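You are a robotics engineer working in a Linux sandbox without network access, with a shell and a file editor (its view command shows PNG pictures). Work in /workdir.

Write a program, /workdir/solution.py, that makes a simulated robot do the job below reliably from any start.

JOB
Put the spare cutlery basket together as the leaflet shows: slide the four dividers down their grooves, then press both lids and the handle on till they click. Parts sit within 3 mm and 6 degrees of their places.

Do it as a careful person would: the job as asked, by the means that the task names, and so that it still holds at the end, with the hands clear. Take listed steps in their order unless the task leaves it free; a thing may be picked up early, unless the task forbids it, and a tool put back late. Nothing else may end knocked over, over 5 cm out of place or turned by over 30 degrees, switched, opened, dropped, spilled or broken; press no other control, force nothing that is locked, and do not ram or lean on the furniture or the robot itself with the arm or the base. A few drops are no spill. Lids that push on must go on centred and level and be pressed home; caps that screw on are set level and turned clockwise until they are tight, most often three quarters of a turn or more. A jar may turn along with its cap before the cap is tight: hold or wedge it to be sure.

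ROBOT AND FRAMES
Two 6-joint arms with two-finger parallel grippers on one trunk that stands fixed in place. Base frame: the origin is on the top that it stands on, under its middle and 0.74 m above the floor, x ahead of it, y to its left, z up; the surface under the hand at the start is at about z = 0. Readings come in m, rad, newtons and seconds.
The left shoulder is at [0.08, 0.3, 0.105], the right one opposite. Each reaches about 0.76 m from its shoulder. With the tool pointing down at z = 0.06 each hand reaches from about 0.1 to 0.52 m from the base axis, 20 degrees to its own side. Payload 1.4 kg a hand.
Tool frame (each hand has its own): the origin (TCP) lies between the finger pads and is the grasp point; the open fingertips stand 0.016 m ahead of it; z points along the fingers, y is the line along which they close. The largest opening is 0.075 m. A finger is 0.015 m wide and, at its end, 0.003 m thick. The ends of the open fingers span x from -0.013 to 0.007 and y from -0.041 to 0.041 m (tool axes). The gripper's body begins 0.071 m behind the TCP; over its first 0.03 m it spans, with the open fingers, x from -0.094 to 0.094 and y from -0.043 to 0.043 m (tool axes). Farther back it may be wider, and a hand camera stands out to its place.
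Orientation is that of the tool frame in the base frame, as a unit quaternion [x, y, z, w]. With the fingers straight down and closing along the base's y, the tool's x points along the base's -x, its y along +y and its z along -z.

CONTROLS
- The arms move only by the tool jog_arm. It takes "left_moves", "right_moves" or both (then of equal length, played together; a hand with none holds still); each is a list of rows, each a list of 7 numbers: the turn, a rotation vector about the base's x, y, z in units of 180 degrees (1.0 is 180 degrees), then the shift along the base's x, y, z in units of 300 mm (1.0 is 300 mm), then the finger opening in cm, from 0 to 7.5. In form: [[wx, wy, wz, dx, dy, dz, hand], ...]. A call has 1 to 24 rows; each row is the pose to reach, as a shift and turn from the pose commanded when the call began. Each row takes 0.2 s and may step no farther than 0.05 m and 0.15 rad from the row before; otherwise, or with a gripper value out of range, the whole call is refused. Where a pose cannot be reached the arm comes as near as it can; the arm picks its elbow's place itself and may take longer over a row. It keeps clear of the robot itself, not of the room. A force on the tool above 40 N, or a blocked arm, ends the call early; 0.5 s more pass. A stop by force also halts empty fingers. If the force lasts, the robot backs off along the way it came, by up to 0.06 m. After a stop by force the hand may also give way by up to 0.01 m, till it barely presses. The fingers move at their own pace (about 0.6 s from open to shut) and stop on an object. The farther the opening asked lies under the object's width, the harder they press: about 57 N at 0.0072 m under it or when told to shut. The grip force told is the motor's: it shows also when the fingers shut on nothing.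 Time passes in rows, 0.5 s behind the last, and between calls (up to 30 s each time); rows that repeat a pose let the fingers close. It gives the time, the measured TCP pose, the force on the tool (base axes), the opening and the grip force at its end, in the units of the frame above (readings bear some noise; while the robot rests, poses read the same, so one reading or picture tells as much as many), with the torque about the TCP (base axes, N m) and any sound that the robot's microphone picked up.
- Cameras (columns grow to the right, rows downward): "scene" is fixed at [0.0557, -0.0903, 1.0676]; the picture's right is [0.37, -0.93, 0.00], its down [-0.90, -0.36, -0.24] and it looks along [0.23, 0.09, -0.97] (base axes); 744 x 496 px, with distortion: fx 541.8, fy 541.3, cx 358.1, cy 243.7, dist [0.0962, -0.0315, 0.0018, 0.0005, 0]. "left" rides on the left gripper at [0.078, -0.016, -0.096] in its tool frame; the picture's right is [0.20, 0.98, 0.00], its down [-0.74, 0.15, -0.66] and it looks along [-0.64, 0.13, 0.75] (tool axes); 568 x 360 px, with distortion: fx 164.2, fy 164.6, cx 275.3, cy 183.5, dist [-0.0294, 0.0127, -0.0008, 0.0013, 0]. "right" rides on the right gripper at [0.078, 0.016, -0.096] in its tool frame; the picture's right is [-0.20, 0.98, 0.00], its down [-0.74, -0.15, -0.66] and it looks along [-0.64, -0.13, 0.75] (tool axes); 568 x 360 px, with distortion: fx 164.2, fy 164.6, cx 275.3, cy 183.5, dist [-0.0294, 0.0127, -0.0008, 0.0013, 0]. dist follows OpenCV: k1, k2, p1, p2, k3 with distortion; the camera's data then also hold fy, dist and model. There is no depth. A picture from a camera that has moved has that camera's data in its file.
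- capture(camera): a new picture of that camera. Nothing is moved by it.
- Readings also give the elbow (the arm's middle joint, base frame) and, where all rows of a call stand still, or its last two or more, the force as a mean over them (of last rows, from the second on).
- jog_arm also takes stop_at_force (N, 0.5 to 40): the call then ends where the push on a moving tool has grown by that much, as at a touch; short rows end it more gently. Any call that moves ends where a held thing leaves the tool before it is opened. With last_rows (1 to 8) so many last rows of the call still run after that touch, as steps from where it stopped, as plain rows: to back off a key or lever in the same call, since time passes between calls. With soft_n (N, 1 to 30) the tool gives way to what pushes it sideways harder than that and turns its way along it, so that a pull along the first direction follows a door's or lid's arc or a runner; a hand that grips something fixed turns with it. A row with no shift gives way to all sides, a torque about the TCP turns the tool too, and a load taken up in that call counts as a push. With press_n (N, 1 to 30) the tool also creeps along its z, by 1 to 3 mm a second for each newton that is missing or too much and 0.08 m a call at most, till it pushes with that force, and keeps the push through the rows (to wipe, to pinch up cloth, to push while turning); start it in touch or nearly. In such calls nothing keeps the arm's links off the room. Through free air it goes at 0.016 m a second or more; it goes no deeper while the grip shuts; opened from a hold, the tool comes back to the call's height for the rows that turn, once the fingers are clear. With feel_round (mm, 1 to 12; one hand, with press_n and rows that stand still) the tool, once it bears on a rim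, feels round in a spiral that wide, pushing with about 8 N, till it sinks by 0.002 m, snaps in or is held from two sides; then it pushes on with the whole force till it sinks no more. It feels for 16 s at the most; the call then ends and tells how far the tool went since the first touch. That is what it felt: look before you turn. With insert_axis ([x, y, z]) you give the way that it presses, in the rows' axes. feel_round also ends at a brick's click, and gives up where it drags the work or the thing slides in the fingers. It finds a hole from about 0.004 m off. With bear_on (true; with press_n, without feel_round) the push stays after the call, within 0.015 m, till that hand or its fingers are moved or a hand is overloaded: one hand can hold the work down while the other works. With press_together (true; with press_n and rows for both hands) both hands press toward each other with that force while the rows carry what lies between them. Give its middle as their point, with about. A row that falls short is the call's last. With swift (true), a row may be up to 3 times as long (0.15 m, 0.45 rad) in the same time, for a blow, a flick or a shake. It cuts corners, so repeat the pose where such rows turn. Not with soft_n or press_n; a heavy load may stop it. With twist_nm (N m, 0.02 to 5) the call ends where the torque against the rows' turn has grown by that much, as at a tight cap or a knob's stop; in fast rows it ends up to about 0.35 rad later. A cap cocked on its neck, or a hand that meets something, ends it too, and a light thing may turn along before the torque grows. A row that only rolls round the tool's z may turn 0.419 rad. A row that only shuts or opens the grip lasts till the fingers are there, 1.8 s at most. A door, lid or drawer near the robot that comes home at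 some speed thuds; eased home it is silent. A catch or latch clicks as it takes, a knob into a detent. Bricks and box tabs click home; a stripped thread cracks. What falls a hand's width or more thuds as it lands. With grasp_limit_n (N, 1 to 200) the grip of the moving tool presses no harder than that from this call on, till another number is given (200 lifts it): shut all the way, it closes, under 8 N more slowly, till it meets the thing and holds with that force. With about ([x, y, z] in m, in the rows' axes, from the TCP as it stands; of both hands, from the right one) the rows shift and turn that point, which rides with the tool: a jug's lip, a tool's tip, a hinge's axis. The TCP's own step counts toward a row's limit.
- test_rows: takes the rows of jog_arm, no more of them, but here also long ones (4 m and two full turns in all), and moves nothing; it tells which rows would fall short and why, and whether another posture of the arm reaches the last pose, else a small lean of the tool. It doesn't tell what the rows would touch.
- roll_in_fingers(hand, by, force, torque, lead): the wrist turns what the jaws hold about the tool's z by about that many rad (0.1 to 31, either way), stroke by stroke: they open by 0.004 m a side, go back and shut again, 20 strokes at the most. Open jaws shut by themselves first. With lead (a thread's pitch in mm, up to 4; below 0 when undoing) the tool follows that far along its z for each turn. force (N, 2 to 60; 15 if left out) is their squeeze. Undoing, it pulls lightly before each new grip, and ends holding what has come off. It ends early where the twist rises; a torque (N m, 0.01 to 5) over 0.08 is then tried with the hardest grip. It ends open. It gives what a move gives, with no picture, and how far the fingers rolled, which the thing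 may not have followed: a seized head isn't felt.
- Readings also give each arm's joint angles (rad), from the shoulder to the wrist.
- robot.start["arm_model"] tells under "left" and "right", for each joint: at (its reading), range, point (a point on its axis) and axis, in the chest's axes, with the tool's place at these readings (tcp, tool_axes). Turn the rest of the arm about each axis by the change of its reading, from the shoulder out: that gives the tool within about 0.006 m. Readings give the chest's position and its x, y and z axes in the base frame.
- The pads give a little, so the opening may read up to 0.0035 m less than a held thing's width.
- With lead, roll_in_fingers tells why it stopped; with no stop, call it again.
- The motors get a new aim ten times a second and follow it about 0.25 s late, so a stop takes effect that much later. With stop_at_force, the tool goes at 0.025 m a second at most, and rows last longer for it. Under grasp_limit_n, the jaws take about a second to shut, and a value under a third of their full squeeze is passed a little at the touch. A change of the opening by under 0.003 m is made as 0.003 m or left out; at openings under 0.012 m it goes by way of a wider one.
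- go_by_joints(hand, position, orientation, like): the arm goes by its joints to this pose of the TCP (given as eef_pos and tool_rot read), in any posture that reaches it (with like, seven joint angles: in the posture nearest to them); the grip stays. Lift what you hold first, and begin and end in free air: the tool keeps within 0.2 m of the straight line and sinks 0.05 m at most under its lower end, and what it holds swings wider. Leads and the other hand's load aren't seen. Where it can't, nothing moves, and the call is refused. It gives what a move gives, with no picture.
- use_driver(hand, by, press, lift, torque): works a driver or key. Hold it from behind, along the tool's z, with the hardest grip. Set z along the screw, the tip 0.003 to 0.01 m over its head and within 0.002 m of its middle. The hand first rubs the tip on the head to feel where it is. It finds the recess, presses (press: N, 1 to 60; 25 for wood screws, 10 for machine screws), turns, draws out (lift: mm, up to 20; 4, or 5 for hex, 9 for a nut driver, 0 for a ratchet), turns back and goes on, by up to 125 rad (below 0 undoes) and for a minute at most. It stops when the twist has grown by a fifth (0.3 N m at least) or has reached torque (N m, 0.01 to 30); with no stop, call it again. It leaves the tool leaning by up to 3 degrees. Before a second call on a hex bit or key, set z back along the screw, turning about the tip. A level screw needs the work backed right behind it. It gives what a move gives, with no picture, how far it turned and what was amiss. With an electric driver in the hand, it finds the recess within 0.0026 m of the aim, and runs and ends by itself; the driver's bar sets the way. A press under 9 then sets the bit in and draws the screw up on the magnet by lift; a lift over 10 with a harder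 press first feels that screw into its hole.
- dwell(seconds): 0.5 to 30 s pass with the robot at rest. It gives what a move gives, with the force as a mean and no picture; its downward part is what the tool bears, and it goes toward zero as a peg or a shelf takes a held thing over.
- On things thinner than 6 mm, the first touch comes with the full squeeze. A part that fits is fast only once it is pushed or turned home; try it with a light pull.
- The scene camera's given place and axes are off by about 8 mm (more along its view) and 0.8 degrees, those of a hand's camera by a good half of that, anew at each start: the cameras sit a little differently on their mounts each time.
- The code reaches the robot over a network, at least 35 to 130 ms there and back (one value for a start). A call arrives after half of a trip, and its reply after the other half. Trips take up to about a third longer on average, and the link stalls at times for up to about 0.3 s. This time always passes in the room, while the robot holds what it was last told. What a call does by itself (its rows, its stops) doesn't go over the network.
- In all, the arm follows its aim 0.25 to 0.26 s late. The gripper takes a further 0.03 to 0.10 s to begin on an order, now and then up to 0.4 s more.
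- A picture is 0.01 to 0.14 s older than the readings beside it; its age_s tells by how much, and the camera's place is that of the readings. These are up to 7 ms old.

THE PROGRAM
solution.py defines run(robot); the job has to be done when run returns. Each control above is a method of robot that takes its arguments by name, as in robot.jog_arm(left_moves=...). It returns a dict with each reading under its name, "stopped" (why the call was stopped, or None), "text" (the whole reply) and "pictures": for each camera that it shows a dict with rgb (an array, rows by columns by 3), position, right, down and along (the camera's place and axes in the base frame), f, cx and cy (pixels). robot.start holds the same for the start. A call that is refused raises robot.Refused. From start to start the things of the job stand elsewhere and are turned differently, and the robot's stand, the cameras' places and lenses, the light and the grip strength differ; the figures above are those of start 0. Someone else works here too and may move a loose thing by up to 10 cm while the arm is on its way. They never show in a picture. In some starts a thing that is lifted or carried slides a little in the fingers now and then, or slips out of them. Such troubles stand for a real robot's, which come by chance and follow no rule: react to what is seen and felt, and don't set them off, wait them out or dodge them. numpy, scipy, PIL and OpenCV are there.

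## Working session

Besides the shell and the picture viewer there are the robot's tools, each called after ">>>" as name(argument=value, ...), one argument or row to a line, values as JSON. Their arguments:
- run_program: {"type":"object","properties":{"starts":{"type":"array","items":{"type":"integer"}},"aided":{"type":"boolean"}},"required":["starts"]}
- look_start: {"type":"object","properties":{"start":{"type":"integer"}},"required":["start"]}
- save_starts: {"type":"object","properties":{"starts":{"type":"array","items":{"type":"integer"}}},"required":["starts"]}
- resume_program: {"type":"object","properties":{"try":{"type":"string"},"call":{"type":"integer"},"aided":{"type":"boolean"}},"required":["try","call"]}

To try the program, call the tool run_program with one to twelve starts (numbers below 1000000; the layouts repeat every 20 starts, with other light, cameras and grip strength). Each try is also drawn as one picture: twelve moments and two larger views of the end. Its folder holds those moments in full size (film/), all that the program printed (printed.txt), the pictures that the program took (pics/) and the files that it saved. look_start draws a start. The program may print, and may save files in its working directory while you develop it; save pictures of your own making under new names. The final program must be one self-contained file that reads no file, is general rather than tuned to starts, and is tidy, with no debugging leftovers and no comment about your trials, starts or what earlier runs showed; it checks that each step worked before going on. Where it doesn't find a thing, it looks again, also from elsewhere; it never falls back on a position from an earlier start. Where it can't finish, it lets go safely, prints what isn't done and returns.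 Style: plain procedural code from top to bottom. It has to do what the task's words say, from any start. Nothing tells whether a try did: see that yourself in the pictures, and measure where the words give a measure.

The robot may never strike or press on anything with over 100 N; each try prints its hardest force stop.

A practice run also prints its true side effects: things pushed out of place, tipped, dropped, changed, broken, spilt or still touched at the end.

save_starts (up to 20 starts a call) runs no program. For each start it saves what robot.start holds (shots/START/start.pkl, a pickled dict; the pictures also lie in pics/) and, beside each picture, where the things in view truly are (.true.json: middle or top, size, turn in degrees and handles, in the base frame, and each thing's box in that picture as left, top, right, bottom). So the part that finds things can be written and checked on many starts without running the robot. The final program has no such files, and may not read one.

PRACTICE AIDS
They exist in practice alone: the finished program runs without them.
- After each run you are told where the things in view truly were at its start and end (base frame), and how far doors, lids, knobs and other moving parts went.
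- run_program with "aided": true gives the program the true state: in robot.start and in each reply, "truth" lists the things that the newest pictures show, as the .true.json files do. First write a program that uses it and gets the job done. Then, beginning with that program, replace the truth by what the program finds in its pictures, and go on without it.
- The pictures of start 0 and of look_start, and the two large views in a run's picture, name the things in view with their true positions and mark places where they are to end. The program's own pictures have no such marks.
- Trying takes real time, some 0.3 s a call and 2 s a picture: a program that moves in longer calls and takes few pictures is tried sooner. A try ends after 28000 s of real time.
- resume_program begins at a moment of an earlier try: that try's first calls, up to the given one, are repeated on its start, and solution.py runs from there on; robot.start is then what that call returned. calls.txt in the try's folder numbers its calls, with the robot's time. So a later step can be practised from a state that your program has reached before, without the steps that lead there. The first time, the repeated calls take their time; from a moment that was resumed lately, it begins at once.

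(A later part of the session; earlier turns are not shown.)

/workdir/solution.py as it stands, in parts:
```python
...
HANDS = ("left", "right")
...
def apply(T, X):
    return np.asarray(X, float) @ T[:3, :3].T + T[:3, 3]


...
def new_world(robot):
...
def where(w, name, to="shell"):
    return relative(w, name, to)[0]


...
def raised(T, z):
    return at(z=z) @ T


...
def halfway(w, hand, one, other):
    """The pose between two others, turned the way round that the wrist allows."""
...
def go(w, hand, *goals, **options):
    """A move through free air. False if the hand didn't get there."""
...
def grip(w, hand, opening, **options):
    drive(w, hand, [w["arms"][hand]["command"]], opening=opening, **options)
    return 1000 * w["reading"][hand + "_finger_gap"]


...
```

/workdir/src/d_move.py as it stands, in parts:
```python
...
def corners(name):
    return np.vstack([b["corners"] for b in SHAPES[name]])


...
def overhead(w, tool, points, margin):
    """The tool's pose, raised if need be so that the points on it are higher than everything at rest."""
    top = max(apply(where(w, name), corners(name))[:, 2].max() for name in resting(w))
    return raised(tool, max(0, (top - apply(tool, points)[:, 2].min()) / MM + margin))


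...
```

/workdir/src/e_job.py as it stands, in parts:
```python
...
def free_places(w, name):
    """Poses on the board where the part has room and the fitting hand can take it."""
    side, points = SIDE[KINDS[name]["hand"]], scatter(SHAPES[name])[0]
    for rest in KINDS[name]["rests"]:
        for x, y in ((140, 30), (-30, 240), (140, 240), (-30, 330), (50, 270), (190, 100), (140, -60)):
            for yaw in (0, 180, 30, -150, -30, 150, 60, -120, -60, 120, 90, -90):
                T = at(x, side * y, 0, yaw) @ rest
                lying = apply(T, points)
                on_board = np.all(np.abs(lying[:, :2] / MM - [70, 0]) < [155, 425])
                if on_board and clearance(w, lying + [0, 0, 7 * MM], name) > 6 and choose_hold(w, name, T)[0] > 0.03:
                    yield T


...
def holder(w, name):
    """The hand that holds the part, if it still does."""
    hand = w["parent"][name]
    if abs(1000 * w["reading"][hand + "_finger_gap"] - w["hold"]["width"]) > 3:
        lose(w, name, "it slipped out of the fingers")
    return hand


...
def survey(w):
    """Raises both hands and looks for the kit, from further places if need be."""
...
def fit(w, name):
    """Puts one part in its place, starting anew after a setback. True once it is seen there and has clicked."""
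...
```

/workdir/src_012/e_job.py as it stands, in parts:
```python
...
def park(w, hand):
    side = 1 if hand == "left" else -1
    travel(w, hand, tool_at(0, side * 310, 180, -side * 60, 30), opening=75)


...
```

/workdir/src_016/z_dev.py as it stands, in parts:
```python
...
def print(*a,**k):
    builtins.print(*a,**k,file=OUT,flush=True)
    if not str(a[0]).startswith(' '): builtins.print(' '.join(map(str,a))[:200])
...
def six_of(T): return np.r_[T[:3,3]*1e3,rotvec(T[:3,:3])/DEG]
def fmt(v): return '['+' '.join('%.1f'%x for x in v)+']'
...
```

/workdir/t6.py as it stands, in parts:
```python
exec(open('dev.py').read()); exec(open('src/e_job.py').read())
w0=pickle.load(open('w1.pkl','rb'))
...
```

```bash
cat /tmp/bash_jobs.1000/7023a94a290f/stdout; sleep 120; cat /tmp/bash_jobs.1000/7023a94a290f/stdout | tail -20
```

```text
  flat (20, 40, 90) -1.00 -1.00 -1.00  0.14 -1.00 -1.00 -1.00 -1.00 -1.00 -1.00 -1.00  0.19
   divider 1 66 159s [-10.5 273.8 -30 1] [3.8 259.5 -60 1] [9 240 -90 1] [-30 291 180 1] [-10.5 296.2 -150 1] [-10.5 363.8 -30 1] [3.8 349.5 -60 1] [9 330 -90 1]
   lid 1 10 9s [140 -30 0 0] [140 -30 180 0] [140 -30 30 0] [140 -30 -150 0] [-30 -240 0 0] [-30 -240 180 0] [50 -270 0 0] [50 -270 180 0]
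   handle 22 50s [140 30 30 0] [140 30 -150 0] [-30 240 0 0] [-30 240 180 0] [140 240 30 0] [140 240 -150 0] [140 240 -30 0] [140 240 150 0]
293 35 0.20/25/1 0.23/25/1 0.25/25/1 0.25/25/1 0.23/16/1 0.23/19/1 0.16/31/1 8.6s
  flat (140, 30, 0) -1.00 -1.00 -1.00 -1.00 -1.00 -1.00 -1.00 -1.00 -1.00 -1.00 -1.00 -1.00
  flat (-30, 240, 0) -1.00  0.19  0.15 -1.00  0.11  0.08  0.06 -1.00 -1.00 -1.00 -1.00 -1.00
  flat (-40, 170, 0)  0.20  0.19 -1.00  0.13 -1.00 -1.00 -1.00 -1.00 -1.00 -1.00 -1.00 -1.00
  flat (20, 40, 90)  0.20 -1.00 -1.00  0.09  0.11 -1.00 -1.00 -1.00 -1.00 -1.00 -1.00  0.16
   divider 1 77 125s [-30 279 0 1] [-10.5 206.2 -150 1] [-10.5 273.8 -30 1] [3.8 220.5 -120 1] [3.8 259.5 -60 1] [-30 291 180 1] [-10.5 296.2 -150 1] [-10.5 363.8 -30 1]
   lid 1 10 12s [140 -30 0 0] [140 -30 180 0] [140 -30 30 0] [140 -30 -150 0] [-30 -240 0 0] [-30 -240 180 0] [50 -270 0 0] [50 -270 180 0]
   handle 21 38s [140 30 30 0] [140 30 -150 0] [-30 240 0 0] [-30 240 180 0] [140 240 30 0] [140 240 -150 0] [140 240 -30 0] [140 240 150 0]
293 -115 0.25/28/1 0.25/25/1 0.23/37/1 0.24/31/1 0.23/13/1 0.23/16/1 0.25/34/1 14.1s
  flat (140, 30, 0) -1.00 -1.00 -1.00 -1.00 -1.00 -1.00 -1.00 -1.00 -1.00 -1.00 -1.00 -1.00
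  flat (-30, 240, 0) -1.00 -1.00 -1.00  0.14  0.11  0.08  0.01 -1.00 -1.00 -1.00 -1.00 -1.00
  flat (-40, 170, 0) -1.00 -1.00 -1.00  0.14 -1.00 -1.00 -1.00 -1.00 -1.00 -1.00 -1.00 -1.00
  flat (20, 40, 90) -1.00 -1.00 -1.00  0.14 -1.00 -1.00 -1.00 -1.00 -1.00 -1.00 -1.00  0.19
   divider 1 50 170s [-10.5 273.8 -30 1] [3.8 259.5 -60 1] [9 240 -90 1] [-30 291 180 1] [-10.5 296.2 -150 1] [-10.5 363.8 -30 1] [3.8 349.5 -60 1] [-10.5 273.8 150 -1]
   lid 1 10 7s [140 -30 0 0] [140 -30 180 0] [140 -30 30 0] [140 -30 -150 0] [-30 -240 0 0] [-30 -240 180 0] [50 -270 0 0] [50 -270 180 0]
   handle 20 45s [140 30 30 0] [140 30 -150 0] [-30 240 0 0] [-30 240 180 0] [140 240 30 0] [140 240 -150 0] [50 270 30 0] [50 270 -150 0]
```

```bash
cd /workdir && python3 - <<'EOF'
s=open('src/e_job.py').read()
s=s.replace("((140, 30), (-30, 240), (140, 240), (-30, 330), (50, 270), (190, 100), (140, -60))","((102, 240), (-30, 240), (140, 30), (-30, 330), (50, 270), (140, -60))")
open('src/e_job.py','w').write(s)
EOF
cat > src/y_drop.py <<'EOF'

_carry = carry
DROPS = {}
def carry(w, name, goal):
    if name in DROPS:
        stage = DROPS.pop(name)
        hand = holder(w, name)
        high = lambda tool: overhead(w, tool, apply(w["est"][name], corners(name)), 9)
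        go(w, hand, raised(where(w, hand), 32), step=12)
        start, end = high(where(w, hand)), high(goal @ where(w, hand, name))
        mid = high(halfway(w, hand, start, end))
        go(w, hand, *[[start], [start, halfway(w, hand, start, mid)], [start, mid], [start, mid, halfway(w, hand, mid, end)], [start, mid, end]][stage])
        print('DROP', name, stage, fmt(six_of(where(w, name))), 'call', w['robot'].n)
        grip(w, hand, w["hold"]['opening'] + 8)
        holder(w, name)
    _carry(w, name, goal)

def run(robot):
    w = new_world(robot); survey(w)
    rng = np.random.default_rng(int(robot.start['pictures']['left']['rgb'].sum()))
    for name in TEST:
        DROPS[name] = rng.integers(5)
        print('RESULT', name, fit(w, name), 'real %.0f' % (time.time() - T00))
    for hand in HANDS[::-1]:
        park(w, hand)
TEST = ["divider 1", "divider 4", "lid 1", "handle"]
EOF
./build.sh e_job.py y_drop.py z_dev.py && python3 -m pyflakes solution.py 2>/dev/null | head
```

```text
(no output)
```

>>> run_program(
  starts=[112,113,114],
  aided=true,
)

```text
start 112: the program ran to its end; ended at 7439 s after 977 calls; force stops 0; side effects: none; picture: runs/017_start112/film.png
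truly, at the start (base frame, m): basket divider middle [0.293, 0.135, 0.061], turned -90.0 degrees; basket divider middle [0.293, 0.19, 0.061], turned -90.0 degrees; basket divider middle [0.293, 0.245, 0.061], turned -90.0 degrees; basket divider middle [0.293, 0.3, 0.061], turned -90.0 degrees; grid lid middle [0.278, -0.345, 0.035], turned -90.0 degrees; grid lid middle [0.368, -0.345, 0.035], turned -90.0 degrees; bow handle middle [0.388, 0.175, 0.073], turned -90.0 degrees; basket kit board middle [0.313, -0.065, 0.022], turned -90.0 degrees; basket leaflet middle [0.598, -0.092, 0.133], turned -91.0 degrees; basket shell middle [0.243, -0.065, 0.067], turned -90.0 degrees
truly, at the end (base frame, m): basket divider middle [0.273, 0.103, 0.038], turned -90.0 degrees; basket divider middle [0.272, 0.187, 0.061], turned -90.0 degrees; basket divider middle [0.276, -0.034, 0.076], turned -92.0 degrees; basket divider middle [0.406, 0.303, 0.047], turned -90.0 degrees; grid lid middle [0.22, -0.071, 0.129], turned -91.0 degrees; grid lid middle [0.369, -0.347, 0.035], turned -90.0 degrees; bow handle middle [0.372, 0.15, 0.05], turned -81.0 degrees; basket shell middle [0.247, -0.068, 0.075], turned -92.0 degrees; basket kit board middle [0.314, -0.067, 0.022], turned -90.0 degrees
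ped out of the fingers
NOT FOUND lid 1
NOT FOUND lid 1
NOT FOUND lid 1
NOT FOUND lid 1
NOT FOUND lid 1
NOT FOUND lid 1
NOT FOUND lid 1
NOT FOUND lid 1
lid 1: it is nowhere to be seen
NOT FOUND lid 1
NOT FOUND lid 1
NOT FOUND lid 1
NOT FOUND lid 1
NOT FOUND lid 1
NOT FOUND lid 1
NOT FOUND lid 1
NOT FOUND lid 1
lid 1: it is nowhere to be seen
NOT FOUND lid 1
NOT FOUND lid 1
NOT FOUND lid 1
NOT FOUND lid 1
NOT FOUND lid 1
NOT FOUND lid 1
NOT FOUND lid 1
NOT FOUND lid 1
lid 1: it is nowhere to be seen
NOT FOUND lid 1
NOT FOUND lid 1
NOT FOUND lid 1
NOT FOUND lid 1
NOT FOUND lid 1
NOT FOUND lid 1
NOT FOUND lid 1
NOT FOUND lid 1
lid 1: it is nowhere to be seen
NOT FOUND lid 1
NOT FOUND lid 1
NOT FOUND lid 1
NOT FOUND lid 1
NOT FOUND lid 1
NOT FOUND lid 1
NOT FOUND lid 1
NOT FOUND lid 1
lid 1: it is nowhere to be seen
NOT FOUND lid 1
NOT FOUND lid 1
NOT FOUND lid 1
NOT FOUND lid 1
NOT FOUND lid 1
NOT FOUND lid 1
NOT FOUND lid 1
NOT FOUND lid 1
lid 1: it is nowhere to be seen
NOT FOUND lid 1
NOT FOUND lid 1
NOT FOUND lid 1
NOT FOUND lid 1
NOT FOUND lid 1
NOT FOUND lid 1
NOT FOUND lid 1
NOT FOUND lid 1
lid 1: it is nowhere to be seen
RESULT lid 1 False real 6992
DROP handle 0 [158.9 240.6 98.4 -1.2 -6.3 4.4] call 612
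handle: it slipped out of the fingers
NOT FOUND handle
NOT FOUND handle
NOT FOUND handle
NOT FOUND handle
NOT FOUND handle
NOT FOUND handle
NOT FOUND handle
NOT FOUND handle
handle: it is nowhere to be seen
NOT FOUND handle
NOT FOUND handle
NOT FOUND handle
NOT FOUND handle
NOT FOUND handle
NOT FOUND handle
NOT FOUND handle
NOT FOUND handle
handle: it is nowhere to be seen
NOT FOUND handle
NOT FOUND handle
NOT FOUND handle
NOT FOUND handle
NOT FOUND handle
NOT FOUND handle
NOT FOUND handle
NOT FOUND handle
handle: it is nowhere to be seen
NOT FOUND handle
NOT FOUND handle
NOT FOUND handle
NOT FOUND handle
NOT FOUND handle
NOT FOUND handle
NOT FOUND handle
NOT FOUND handle
handle: it is nowhere to be seen
NOT FOUND handle
NOT FOUND handle
NOT FOUND handle
NOT FOUND handle
NOT FOUND handle
NOT FOUND handle
NOT FOUND handle
NOT FOUND handle
handle: it is nowhere to be seen
NOT FOUND handle
NOT FOUND handle
NOT FOUND handle
NOT FOUND handle
NOT FOUND handle
NOT FOUND handle
NOT FOUND handle
NOT FOUND handle
handle: it is nowhere to be seen
NOT FOUND handle
NOT FOUND handle
NOT FOUND handle
NOT FOUND handle
NOT FOUND handle
NOT FOUND handle
NOT FOUND handle
NOT FOUND handle
handle: it is nowhere to be seen
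RESULT handle False real 10277
real 10285 cpu 6059

start 113: the program ran to its end; ended at 4768 s after 777 calls; force stops 0; side effects: none; picture: runs/017_start113/film.png
truly, at the start (base frame, m): basket divider middle [0.343, 0.085, 0.061], turned -90.0 degrees; basket divider middle [0.343, 0.14, 0.061], turned -90.0 degrees; basket divider middle [0.343, 0.195, 0.061], turned -90.0 degrees; basket divider middle [0.343, 0.25, 0.061], turned -90.0 degrees; grid lid middle [0.328, -0.395, 0.035], turned -90.0 degrees; grid lid middle [0.418, -0.395, 0.035], turned -90.0 degrees; bow handle middle [0.438, 0.125, 0.073], turned -90.0 degrees; basket kit board middle [0.363, -0.115, 0.022], turned -90.0 degrees; basket shell middle [0.293, -0.115, 0.067], turned -90.0 degrees; basket leaflet middle [0.638, -0.105, 0.133], turned -89.0 degrees
truly, at the end (base frame, m): basket divider middle [0.337, -0.023, 0.114], turned -44.0 degrees; basket divider middle [0.343, 0.139, 0.061], turned -90.0 degrees; basket divider middle [0.343, 0.195, 0.061], turned -90.0 degrees; basket divider middle [0.335, 0.157, 0.058], turned -90.0 degrees; grid lid middle [0.266, -0.115, 0.118], turned -90.0 degrees; grid lid middle [0.418, -0.395, 0.035], turned -90.0 degrees; bow handle middle [0.102, 0.019, 0.01], turned -122.0 degrees; basket shell middle [0.293, -0.115, 0.067], turned -90.0 degrees; basket kit board middle [0.363, -0.115, 0.022], turned -90.0 degrees
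ivider 1: it isn't where it was
RESULT divider 1 False real 2003
DROP divider 4 2 [6.7 81.1 112.0 0.4 -0.5 -0.1] call 174
divider 4: it slipped out of the fingers
NOT FOUND divider 4
NOT FOUND divider 4
NOT FOUND divider 4
NOT FOUND divider 4
NOT FOUND divider 4
NOT FOUND divider 4
FOUND divider 4 [1.3 83.8 92.0 -95.9 -0.4 -152.3] true[-0.4 -1.0 0.2] yaw 0 tilt 65
divider 4: it lies where it can't be taken
NOT FOUND divider 4
NOT FOUND divider 4
FOUND divider 4 [3.1 82.4 88.3 -0.0 64.0 0.3] true[-2.1 0.5 3.6] yaw 0 tilt 65
divider 4: it lies where it can't be taken
NOT FOUND divider 4
NOT FOUND divider 4
NOT FOUND divider 4
NOT FOUND divider 4
NOT FOUND divider 4
NOT FOUND divider 4
FOUND divider 4 [1.8 86.0 90.8 94.3 -1.3 152.1] true[-0.7 -2.2 0.8] yaw 0 tilt 65
divider 4: it lies where it can't be taken
NOT FOUND divider 4
NOT FOUND divider 4
FOUND divider 4 [1.0 82.8 92.4 0.0 64.2 -0.1] true[-0.1 0.3 -0.4] yaw 0 tilt 65
RESULT divider 4 False real 5292
DROP lid 1 1 [26.6 -211.3 159.8 -2.3 -11.5 -3.4] call 323
lid 1: it slipped out of the fingers
FOUND lid 1 [11.8 -222.7 -0.4 -0.2 -0.2 164.6] true[-0.7 -0.2 0.4] yaw -16 tilt 0
RESULT lid 1 True real 5549
DROP handle 3 [43.0 52.7 159.8 -3.8 -2.8 0.9] call 384
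handle: it slipped out of the fingers
NOT FOUND handle
NOT FOUND handle
NOT FOUND handle
NOT FOUND handle
NOT FOUND handle
NOT FOUND handle
NOT FOUND handle
NOT FOUND handle
handle: it is nowhere to be seen
NOT FOUND handle
NOT FOUND handle
NOT FOUND handle
NOT FOUND handle
NOT FOUND handle
NOT FOUND handle
NOT FOUND handle
NOT FOUND handle
handle: it is nowhere to be seen
NOT FOUND handle
NOT FOUND handle
NOT FOUND handle
NOT FOUND handle
NOT FOUND handle
NOT FOUND handle
NOT FOUND handle
NOT FOUND handle
handle: it is nowhere to be seen
NOT FOUND handle
NOT FOUND handle
NOT FOUND handle
NOT FOUND handle
NOT FOUND handle
NOT FOUND handle
NOT FOUND handle
NOT FOUND handle
handle: it is nowhere to be seen
NOT FOUND handle
NOT FOUND handle
NOT FOUND handle
NOT FOUND handle
NOT FOUND handle
NOT FOUND handle
NOT FOUND handle
NOT FOUND handle
handle: it is nowhere to be seen
NOT FOUND handle
NOT FOUND handle
NOT FOUND handle
NOT FOUND handle
NOT FOUND handle
NOT FOUND handle
NOT FOUND handle
NOT FOUND handle
handle: it is nowhere to be seen
NOT FOUND handle
NOT FOUND handle
NOT FOUND handle
NOT FOUND handle
NOT FOUND handle
NOT FOUND handle
NOT FOUND handle
NOT FOUND handle
handle: it is nowhere to be seen
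RESULT handle False real 8259
real 8267 cpu 4550

start 114: the program ran to its end; ended at 1868 s after 389 calls; force stops 0; side effects: none; picture: runs/017_start114/film.png
truly, at the start (base frame, m): basket divider middle [0.293, 0.185, 0.061], turned -90.0 degrees; basket divider middle [0.293, 0.24, 0.061], turned -90.0 degrees; basket divider middle [0.293, 0.295, 0.061], turned -90.0 degrees; basket divider middle [0.293, 0.35, 0.061], turned -90.0 degrees; grid lid middle [0.278, -0.295, 0.035], turned -90.0 degrees; grid lid middle [0.368, -0.295, 0.035], turned -90.0 degrees; bow handle middle [0.388, 0.225, 0.073], turned -90.0 degrees; basket kit board middle [0.313, -0.015, 0.022], turned -90.0 degrees; basket shell middle [0.243, -0.015, 0.067], turned -90.0 degrees; basket leaflet middle [0.596, 0.022, 0.133], turned -90.0 degrees
truly, at the end (base frame, m): basket divider middle [0.125, 0.216, 0.002], turned 119.0 degrees; basket divider middle [0.293, 0.24, 0.061], turned -90.0 degrees; basket divider middle [0.293, 0.296, 0.061], turned -90.0 degrees; basket divider middle [0.372, 0.238, 0.024], turned -145.0 degrees; grid lid middle [0.216, -0.016, 0.118], turned -90.0 degrees; grid lid middle [0.368, -0.295, 0.035], turned -90.0 degrees; bow handle middle [0.317, 0.214, 0.034], turned -14.0 degrees; basket shell middle [0.244, -0.016, 0.067], turned -90.0 degrees; basket kit board middle [0.313, -0.015, 0.022], turned -90.0 degrees
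DROP divider 1 1 [54.6 285.1 112.5 0.4 -9.4 4.4] call 20
divider 1: it slipped out of the fingers
NOT FOUND divider 1
FOUND divider 1 [88.4 259.3 4.8 72.0 67.3 66.8] true[1.7 -1.0 -2.1] yaw 241 tilt 90
divider 1: it lies where it can't be taken
FOUND divider 1 [88.7 259.0 7.0 72.1 69.2 65.3] true[1.4 -0.9 -3.2] yaw 241 tilt 90
divider 1: it lies where it can't be taken
FOUND divider 1 [88.9 258.8 6.5 72.0 69.4 65.2] true[1.2 -0.7 -2.7] yaw 241 tilt 90
divider 1: it lies where it can't be taken
FOUND divider 1 [90.0 258.4 4.0 71.7 68.3 65.9] true[0.1 -0.3 -0.8] yaw 241 tilt 90
RESULT divider 1 False real 425
DROP divider 4 2 [9.2 82.9 111.3 -1.4 0.3 -0.5] call 63
divider 4: it slipped out of the fingers
NOT FOUND divider 4
NOT FOUND divider 4
NOT FOUND divider 4
NOT FOUND divider 4
NOT FOUND divider 4
FOUND divider 4 [0.5 81.7 92.6 93.7 -3.5 150.8] true[0.5 -1.5 -0.9] yaw -2 tilt 63
divider 4: it lies where it can't be taken
NOT FOUND divider 4
NOT FOUND divider 4
NOT FOUND divider 4
NOT FOUND divider 4
NOT FOUND divider 4
FOUND divider 4 [2.5 76.4 90.2 93.8 -3.0 152.5] true[-1.3 3.0 1.2] yaw -2 tilt 63
divider 4: it lies where it can't be taken
NOT FOUND divider 4
NOT FOUND divider 4
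NOT FOUND divider 4
NOT FOUND divider 4
NOT FOUND divider 4
FOUND divider 4 [3.3 72.8 88.2 -0.0 61.7 1.1] true[-1.6 4.8 2.3] yaw -2 tilt 63
SHIFT divider 4 [-30.0 240.0 0.0 0.0 0.0 0.0] 1
UNSEEN divider 4 0.6327775071475131
divider 4: it isn't where it was
RESULT divider 4 False real 3154
DROP lid 1 1 [17.5 -208.1 111.8 0.6 0.6 0.2] call 220
lid 1: it slipped out of the fingers
FOUND lid 1 [24.1 -211.9 7.2 3.8 10.7 -27.6] true[-0.2 0.3 0.0] yaw -28 tilt 10
RESULT lid 1 True real 3501
handle: the fingers missed it
FOUND handle [140.7 242.0 2.2 2.5 0.9 1.8] true[2.5 0.3 -2.2] yaw 0 tilt 0
DROP handle 3 [34.5 63.1 117.1 0.4 0.2 -0.2] call 315
handle: it slipped out of the fingers
FOUND handle [51.0 62.5 2.9 -7.9 -2.1 169.7] true[-4.1 1.4 1.3] yaw -13 tilt 1
SHIFT handle [102.0 240.0 0.0 0.0 0.0 0.0] 2
UNSEEN handle 0.26779920585957573
handle: it isn't where it was
FOUND handle [288.5 229.3 8.7 -121.4 13.7 120.6] true[1.3 -1.2 1.7] yaw 168 tilt 90
SHIFT handle [102.0 240.0 0.0 0.0 0.0 60.0] 3
RESULT handle False real 4359
real 4363 cpu 1960
```

```bash
cd /workdir && ls -la runs/017_*/ | head -40 && df -h . | tail -1
```

```text
runs/017_start112/:
total 286972
drwxr-xr-x  4 agent agent      4096 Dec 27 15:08 .
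drwxr-xr-x 59 agent agent      4096 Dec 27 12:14 ..
-rw-r--r--  1 agent agent     20169 Jan  1  1970 calls.txt
drwxr-xr-x  2 agent agent      4096 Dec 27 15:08 film
-rw-r--r--  1 agent agent   1435930 Jan  1  1970 film.png
-rw-r--r--  1 agent agent 292005070 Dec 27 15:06 log.pkl
-rw-r--r--  1 agent agent     85516 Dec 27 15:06 log.txt
-rw-r--r--  1 agent agent    185353 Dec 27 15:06 moves.pkl
drwxr-xr-x  2 agent agent     20480 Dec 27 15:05 pics
-rw-r--r--  1 agent agent      3475 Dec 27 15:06 printed.txt
-rw-r--r--  1 agent agent     71223 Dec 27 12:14 solution.py

runs/017_start113/:
total 222208
drwxr-xr-x  4 agent agent      4096 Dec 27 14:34 .
drwxr-xr-x 59 agent agent      4096 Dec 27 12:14 ..
-rw-r--r--  1 agent agent     16022 Jan  1  1970 calls.txt
drwxr-xr-x  2 agent agent      4096 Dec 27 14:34 film
-rw-r--r--  1 agent agent   1601514 Jan  1  1970 film.png
-rw-r--r--  1 agent agent 225370632 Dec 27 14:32 log.pkl
-rw-r--r--  1 agent agent    274874 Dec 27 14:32 log.txt
-rw-r--r--  1 agent agent    150691 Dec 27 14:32 moves.pkl
drwxr-xr-x  2 agent agent     20480 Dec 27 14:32 pics
-rw-r--r--  1 agent agent      3525 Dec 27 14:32 printed.txt
-rw-r--r--  1 agent agent     71223 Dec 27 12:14 solution.py

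runs/017_start114/:
total 123788
drwxr-xr-x  4 agent agent      4096 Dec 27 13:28 .
drwxr-xr-x 59 agent agent      4096 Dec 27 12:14 ..
-rw-r--r--  1 agent agent      7875 Jan  1  1970 calls.txt
drwxr-xr-x  2 agent agent      4096 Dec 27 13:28 film
-rw-r--r--  1 agent agent   1567317 Jan  1  1970 film.png
-rw-r--r--  1 agent agent 124888868 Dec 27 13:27 log.pkl
-rw-r--r--  1 agent agent    107489 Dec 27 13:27 log.txt
-rw-r--r--  1 agent agent     70117 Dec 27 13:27 moves.pkl
drwxr-xr-x  2 agent agent     12288 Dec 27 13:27 pics
-rw-r--r--  1 agent agent      2256 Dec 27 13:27 printed.txt
/dev/vda        252G  7.8G   74G  10% /
```

```bash
cd /workdir && grep -v "^NOT FOUND" runs/017_start112/printed.txt | head -24; echo; grep -n -m60 "" runs/017_start112/log.txt | tail -0; awk '/^DROP divider 1/{f=1} f' runs/017_start112/log.txt | grep -v "^   refit" | cut -c1-190 | head -90
```

```text
DROP divider 1 0 [63.2 368.9 111.7 1.8 -11.5 6.2] call 20
divider 1: it slipped out of the fingers
FOUND divider 1 [48.0 364.9 -1.6 -0.7 -4.0 -0.7] true[4.7 -55.4 1.7] yaw 0 tilt 0
UNSEEN divider 1 0.0
RESULT divider 1 True real 346
DROP divider 4 1 [28.0 141.1 111.8 -1.1 0.3 0.8] call 86
divider 4: it slipped out of the fingers
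FOUND divider 4 [30.6 134.8 0.8 -2.5 99.3 149.1] true[-1.0 0.2 0.2] yaw 0 tilt 68
divider 4: the fingers missed it
FOUND divider 4 [30.5 134.6 0.4 -2.6 99.6 148.2] true[-1.2 0.3 0.8] yaw 0 tilt 68
divider 4: the fingers missed it
FOUND divider 4 [30.0 134.5 1.2 -2.1 99.6 148.7] true[-1.7 0.4 -0.0] yaw 0 tilt 68
divider 4: the fingers missed it
divider 4: it is nowhere to be seen
RESULT divider 4 False real 1479
DROP lid 1 4 [-26.9 -1.8 111.4 -0.1 0.5 -0.1] call 209
lid 1: it slipped out of the fingers
lid 1: it is nowhere to be seen
lid 1: it is nowhere to be seen
lid 1: it is nowhere to be seen
lid 1: it is nowhere to be seen
lid 1: it is nowhere to be seen
lid 1: it is nowhere to be seen
lid 1: it is nowhere to be seen

DROP divider 1 0 [63.2 368.9 111.7 1.8 -11.5 6.2] call 20
  l #21 t67 d1[63.1 369.1 112.7 1.7 -11.6 6.4] F [0.1 -0.4 -1.2] gap 73.6 heard: thud 
divider 1: it slipped out of the fingers
  l #22 t68 [47.0 366.8 195.7] F [-0.6 0.3 -1.1] gap 73.6 
  l #23 t71 [71.9 384.0 203.8] F [-1.3 -0.4 -2.5] gap 73.6 
   tried 0.75 0.75 0.51 0.58 -> 0.72  look 6 l j [0.8 -3.6 6.0] s:72 b:71 d2:74 d3:74 d4:60 h:86
  l #25 t77 [69.9 385.6 197.2] F [-0.6 1.2 -1.1] gap 73.6 
  l #26 t82 [18.9 361.8 204.8] F [0.3 -1.6 0.8] gap 73.6 
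   tried 0.79 -> 0.82  look 7 l j [-3.1 0.5 -7.8] s:83 b:78 d2:81 d3:77 d4:83 l1:92 l2:92 h:89
   scores [202. 188. 180. 179. 172. 168. 166. 166.]
   guess [-50.8 107.4 44.5 -2.1 -26.2 -59.7] 0.00 [-50.8 107.4 44.5 -2.1 -26.2 -59.7]
   guess [-52.1 125.3 61.5 -8.8 -30.6 -62.2] 0.00 [-52.1 125.3 61.5 -8.8 -30.6 -62.2]
   guess [-57.7 135.4 70.0 66.0 -56.3 42.3] 0.00 [-57.7 135.4 70.0 66.0 -56.3 42.3]
   guess [-41.1 88.5 153.2 -69.2 -122.5 -15.8] 0.00 [-41.1 88.5 153.2 -69.2 -122.5 -15.8]
   guess [-49.2 88.1 128.0 -119.2 55.5 54.7] 0.00 [-49.2 88.1 128.0 -119.2 55.5 54.7]
   guess [-49.9 87.1 134.9 -65.6 -111.3 -37.3] 0.00 [-49.9 87.1 134.9 -65.6 -111.3 -37.3]
   guess [-49.1 84.7 123.6 -113.4 51.8 56.1] 0.00 [-49.1 84.7 123.6 -113.4 51.8 56.1]
   guess [-44.8 84.4 26.6 -32.8 -5.2 121.4] 0.00 [-44.8 84.4 26.6 -32.8 -5.2 121.4]
   guess [50.0 365.0 0.0 0.0 0.0 0.0] 0.75 [48.0 364.9 -1.6 -0.7 -4.0 -0.7]
   guess [27.5 36.0 4.0 0.0 0.0 0.0] 0.00 [27.5 36.0 4.0 0.0 0.0 0.0]
FOUND divider 1 [48.0 364.9 -1.6 -0.7 -4.0 -0.7] true[4.7 -55.4 1.7] yaw 0 tilt 0
  divider 1 hold left [0.0 0.0 75.0 113.4 113.4 -25.1] 25 49
  l #28 t113 [18.5 360.8 212.8] F [-0.3 0.1 0.2] gap 73.6 
  l #29 t117 [42.4 368.0 124.2] F [0.0 -0.8 1.7] gap 65.9 
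   tried 0.63 0.68 0.47 0.45 -> 0.68  look 8 l j [0.2 0.4 0.5] s:74 b:73 d1:44 d2:84 d3:68 d4:69 l2:79 h:71
  l #31 t128 [48.8 310.5 97.3] F [0.5 0.6 1.0] gap 65.9 
   tried 0.78 0.78 0.40 0.45 -> 0.75  look 9 l j [0.5 2.1 0.1] s:74 b:72 d1:87 d2:89 d3:78 d4:71 l2:81 h:72
  l #33 t135 [49.5 310.1 75.2] F [0.2 0.2 0.3] gap 65.9 
   tried 0.76 -> 0.73  look 10 l j [0.1 -0.1 0.3] s:76 b:70 d1:86 d2:88 d3:74 d4:86 l2:87 h:63
  l #35 t139 [49.3 309.1 73.3] F [-1.3 0.7 -0.3] gap 65.9 
  l #36 t141 [49.9 309.1 73.8] F [-0.6 -0.6 1.4] gap 48.8 
   tried 0.73 -> 0.67  look 11 l j [-0.2 0.5 0.4] s:76 b:62 d2:83 d3:73 d4:81 l2:84 h:59 d1[50.9 308.6 -0.6 -0.8 -1.2 1.2] true[-1.1 -0.2 0.6] yaw 0 tilt 1
UNSEEN divider 1 0.0
  l #38 t146 d1[49.7 308.4 28.5 -0.7 -1.0 1.3] F [-0.2 0.7 -1.6] gap 48.6 
   tried 0.66 0.67 0.39 0.44 -> 0.65  look 12 l j [0.5 0.4 0.6] s:75 b:57 d1:78 d2:40 d4:84 l2:90 h:72 d1[50.3 308.4 27.7 0.1 -1.0 -0.8] true[-1.6 0.7 1.3] yaw 0 tilt 2
  l #40 t159 d1[37.3 172.7 112.0 -0.1 -0.1 -0.4] F [-1.1 1.9 -2.6] gap 48.6 
   tried 0.82 -> 0.79  look 13 l j [1.7 2.1 -0.4] s:82 b:80 d1:88 d4:80 l2:80 h:71 d1[38.1 175.8 112.2 0.5 0.1 0.9] true[-0.2 -1.5 0.8] yaw 1 tilt 2
  l #42 t165 d1[27.7 36.4 111.5 -0.3 0.0 0.3] F [-1.3 2.7 -2.4] gap 48.6 
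   tried 0.64 0.74 0.67 0.56 -> 0.84  look 14 l j [-1.1 1.5 0.5] s:84 b:80 d1:88 d1[29.2 36.0 111.6 0.4 -0.7 0.4] true[0.3 -0.8 -0.6] yaw 0 tilt 1
  l #44 t170 d1[27.8 36.4 97.4 0.5 0.2 0.3] F [1.6 -2.8 1.9] gap 48.6 
   tried 0.80 -> 0.85  look 15 l j [-0.0 -1.2 0.4] s:85 b:82 d1:89 l2:89 h:74 d1[25.7 36.0 97.6 0.4 0.4 -0.2] true[0.0 -0.8 -0.6] yaw 0 tilt 1
  l #46 t173 d1[26.6 35.8 93.5 0.1 0.2 -0.1] F [1.2 -1.4 1.1] gap 48.6 
   tried 0.80 -> 0.85  look 16 l j [-0.0 0.4 0.1] s:85 b:83 d1:90 l2:90 h:75 d1[26.0 35.9 93.8 -0.1 -0.0 0.1] true[0.0 -1.0 -0.8] yaw 0 tilt 1
  l #48 t176 d1[27.2 35.9 93.5 -0.2 0.0 0.1] F [0.0 -0.7 -0.9] gap 48.6 
   tried 0.80 -> 0.84  look 17 l j [-0.1 -0.1 -0.0] s:84 b:82 d1:90 l2:90 h:79 d1[26.2 36.0 93.8 -0.1 -0.1 0.1] true[-0.2 -1.1 -0.8] yaw 0 tilt 1
  l #50 t180 d1[27.2 35.9 93.7 -0.2 -0.0 0.2] F [-0.3 -0.6 -0.4] gap 48.6 
   tried 0.81 -> 0.85  look 18 l j [-0.0 -0.0 0.0] s:85 b:82 d1:91 l2:90 h:79 d1[26.2 35.9 93.9 -0.1 -0.1 0.1] true[-0.2 -1.0 -0.9] yaw 0 tilt 1
  l #52 t183 d1[27.6 36.5 95.4 0.0 -0.1 -0.3] F [-0.3 0.2 -0.3] gap 48.6 
   tried 0.81 -> 0.85  look 19 l j [-0.1 -0.4 -0.2] s:85 b:83 d1:89 l2:89 h:79 d1[26.5 36.3 95.7 -0.1 -0.2 -0.3] true[-0.4 -1.3 -1.7] yaw -1 tilt 1
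  l #54 t186 d1[27.9 36.0 95.4 -0.2 -0.3 -0.3] F [0.5 0.9 -0.2] gap 48.6 
   tried 0.81 -> 0.86  look 20 l j [-0.2 0.0 -0.0] s:86 b:84 d1:90 l2:90 h:77 d1[27.0 35.8 95.8 -0.1 -0.3 -0.2] true[0.2 -0.8 -1.8] yaw -1 tilt 1
  l #56 t189 d1[27.3 35.9 93.4 0.0 0.0 0.1] F [0.9 -1.0 1.3] gap 48.6 
   tried 0.81 -> 0.85  look 21 l j [0.2 0.3 0.3] s:85 b:83 d1:89 l2:90 h:80 d1[26.7 36.1 93.5 0.0 0.1 -0.1] true[0.2 -1.1 -1.5] yaw -1 tilt 1
  l #58 t191 d1[27.3 36.0 92.9 0.0 0.1 -0.0] F [0.2 -0.4 0.8] gap 48.6 
   tried 0.81 -> 0.85  look 22 l j [0.1 0.1 -0.0] s:86 b:83 d1:90 l2:90 h:78 d1[26.6 36.0 93.4 0.0 0.1 -0.1] true[0.3 -1.0 -1.4] yaw -1 tilt 1
  l #60 t194 d1[27.4 36.1 92.9 0.1 0.1 -0.1] F [0.7 -0.7 1.2] gap 48.6 
   tried 0.82 -> 0.85  look 23 l j [0.0 0.0 0.0] s:86 b:84 d1:90 l2:90 h:78 d1[26.7 36.1 93.4 0.1 0.1 -0.1] true[0.3 -1.0 -1.4] yaw -1 tilt 1
  l #62 t197 d1[27.3 36.0 92.9 0.1 0.1 -0.1] F [-0.1 0.5 -1.0] gap 48.6 
   tried 0.81 -> 0.85  look 24 l j [0.0 0.0 -0.0] s:85 b:82 d1:90 l2:90 h:76 d1[26.5 36.1 93.3 0.1 0.1 -0.2] true[0.4 -1.1 -1.3] yaw -1 tilt 1
  l #64 t200 d1[27.3 36.1 92.8 0.1 0.1 -0.2] F [-0.9 0.1 -1.0] gap 48.6 
  l #65 t201 d1[27.9 35.5 87.2 -0.2 -0.1 0.2] F [1.2 -2.5 0.5] gap 48.6 
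  l #66 t203 d1[27.7 35.9 84.0 -0.1 -0.0 0.0] F [-1.2 1.0 0.1] gap 48.6 
  l #67 t204 d1[28.0 35.5 77.0 0.1 -0.0 0.1] F [1.8 -1.3 1.7] gap 48.6 
  l #68 t205 d1[26.9 36.3 66.9 0.1 0.2 0.1] F [2.0 -1.8 1.6] gap 48.6 
   tried 0.84 -> 0.86  look 25 l j [0.4 0.2 0.2] s:87 b:69 d1:88 l1:90 l2:87 h:66 d1[26.6 36.3 66.3 0.6 0.3 -0.3] true[0.2 0.1 -0.3] yaw 0 tilt 1
  l #70 t210 d1[26.9 36.2 53.5 0.1 -0.0 -0.1] F [2.1 -2.4 0.7] gap 48.6 
  l #71 t211 d1[27.3 35.9 37.8 0.1 -0.1 0.0] F [3.0 -1.8 0.4] gap 48.6 
  l #72 t212 [27.1 35.6 112.3] F [1.0 -1.8 0.5] gap 59.6 
  l #73 t214 [26.8 36.1 143.1] F [-2.0 2.1 -1.5] gap 59.6 
   tried 0.83 -> 0.83  look 26 l j [0.0 0.6 -0.5] s:84 b:68 d1:82 l1:85 l2:87 h:69
  divider 1 home [27.3 34.8 3.7 -0.4 -0.2 0.1] true[-0.2 1.0 0.3] yaw 0 tilt 0
RESULT divider 1 True real 346
  divider 4 hold left [0.0 0.0 75.0 113.4 113.4 -25.1] 25 49
  l #75 t220 [27.1 35.9 143.7] F [0.9 -0.8 0.9] gap 59.6 
  l #76 t224 [48.9 201.6 124.8] F [1.1 -0.6 0.6] gap 65.5 
   tried 0.81 -> 0.79  look 27 l j [-1.3 -2.3 -0.3] s:76 b:84 d1:77 d3:72 d4:87 l2:81 h:78
  l #78 t228 [49.1 200.1 99.2] F [0.3 0.4 1.6] gap 65.5 
   tried 0.81 -> 0.78  look 28 l j [0.4 0.5 -0.2] s:75 b:77 d1:72 d3:81 d4:89 l2:82 h:72
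  l #80 t231 [49.8 201.0 75.3] F [0.7 -1.3 0.7] gap 65.5 
   tried 0.81 -> 0.75  look 29 l j [-0.8 -0.6 0.5] s:72 b:72 d1:63 d3:80 d4:85 l2:80 h:69
  l #82 t234 [49.6 200.3 74.3] F [-0.9 -1.5 0.3] gap 65.5 
  l #83 t236 [50.8 200.6 73.3] F [1.0 -0.7 0.8] gap 48.6 
   tried 0.82 -> 0.73  look 30 l j [-0.3 0.2 -0.1] s:72 b:72 d1:55 d3:76 d4:84 l2:78 h:74 d4[50.7 199.5 0.7 -1.0 -0.5 1.1] true[-0.3 -0.2 -0.7] yaw 0 tilt 0
  l #85 t244 d4[49.5 199.0 29.7 -1.0 -0.1 1.0] F [0.6 -0.4 -1.7] gap 48.6 
  l #86 t246 d4[28.0 141.1 111.8 -1.1 0.3 0.8] F [-1.7 0.6 -2.1] gap 48.6 
DROP divider 4 1 [28.0 141.1 111.8 -1.1 0.3 0.8] call 86
  l #87 t248 d4[29.4 141.2 112.0 -0.8 -0.1 0.7] F [-0.3 1.5 -2.0] gap 73.6 
divider 4: it slipped out of the fingers
  l #88 t249 [29.2 143.4 190.2] F [1.7 -1.8 1.7] gap 73.6 
  l #89 t252 [40.2 194.7 205.7] F [1.7 -0.9 0.3] gap 73.6 
```

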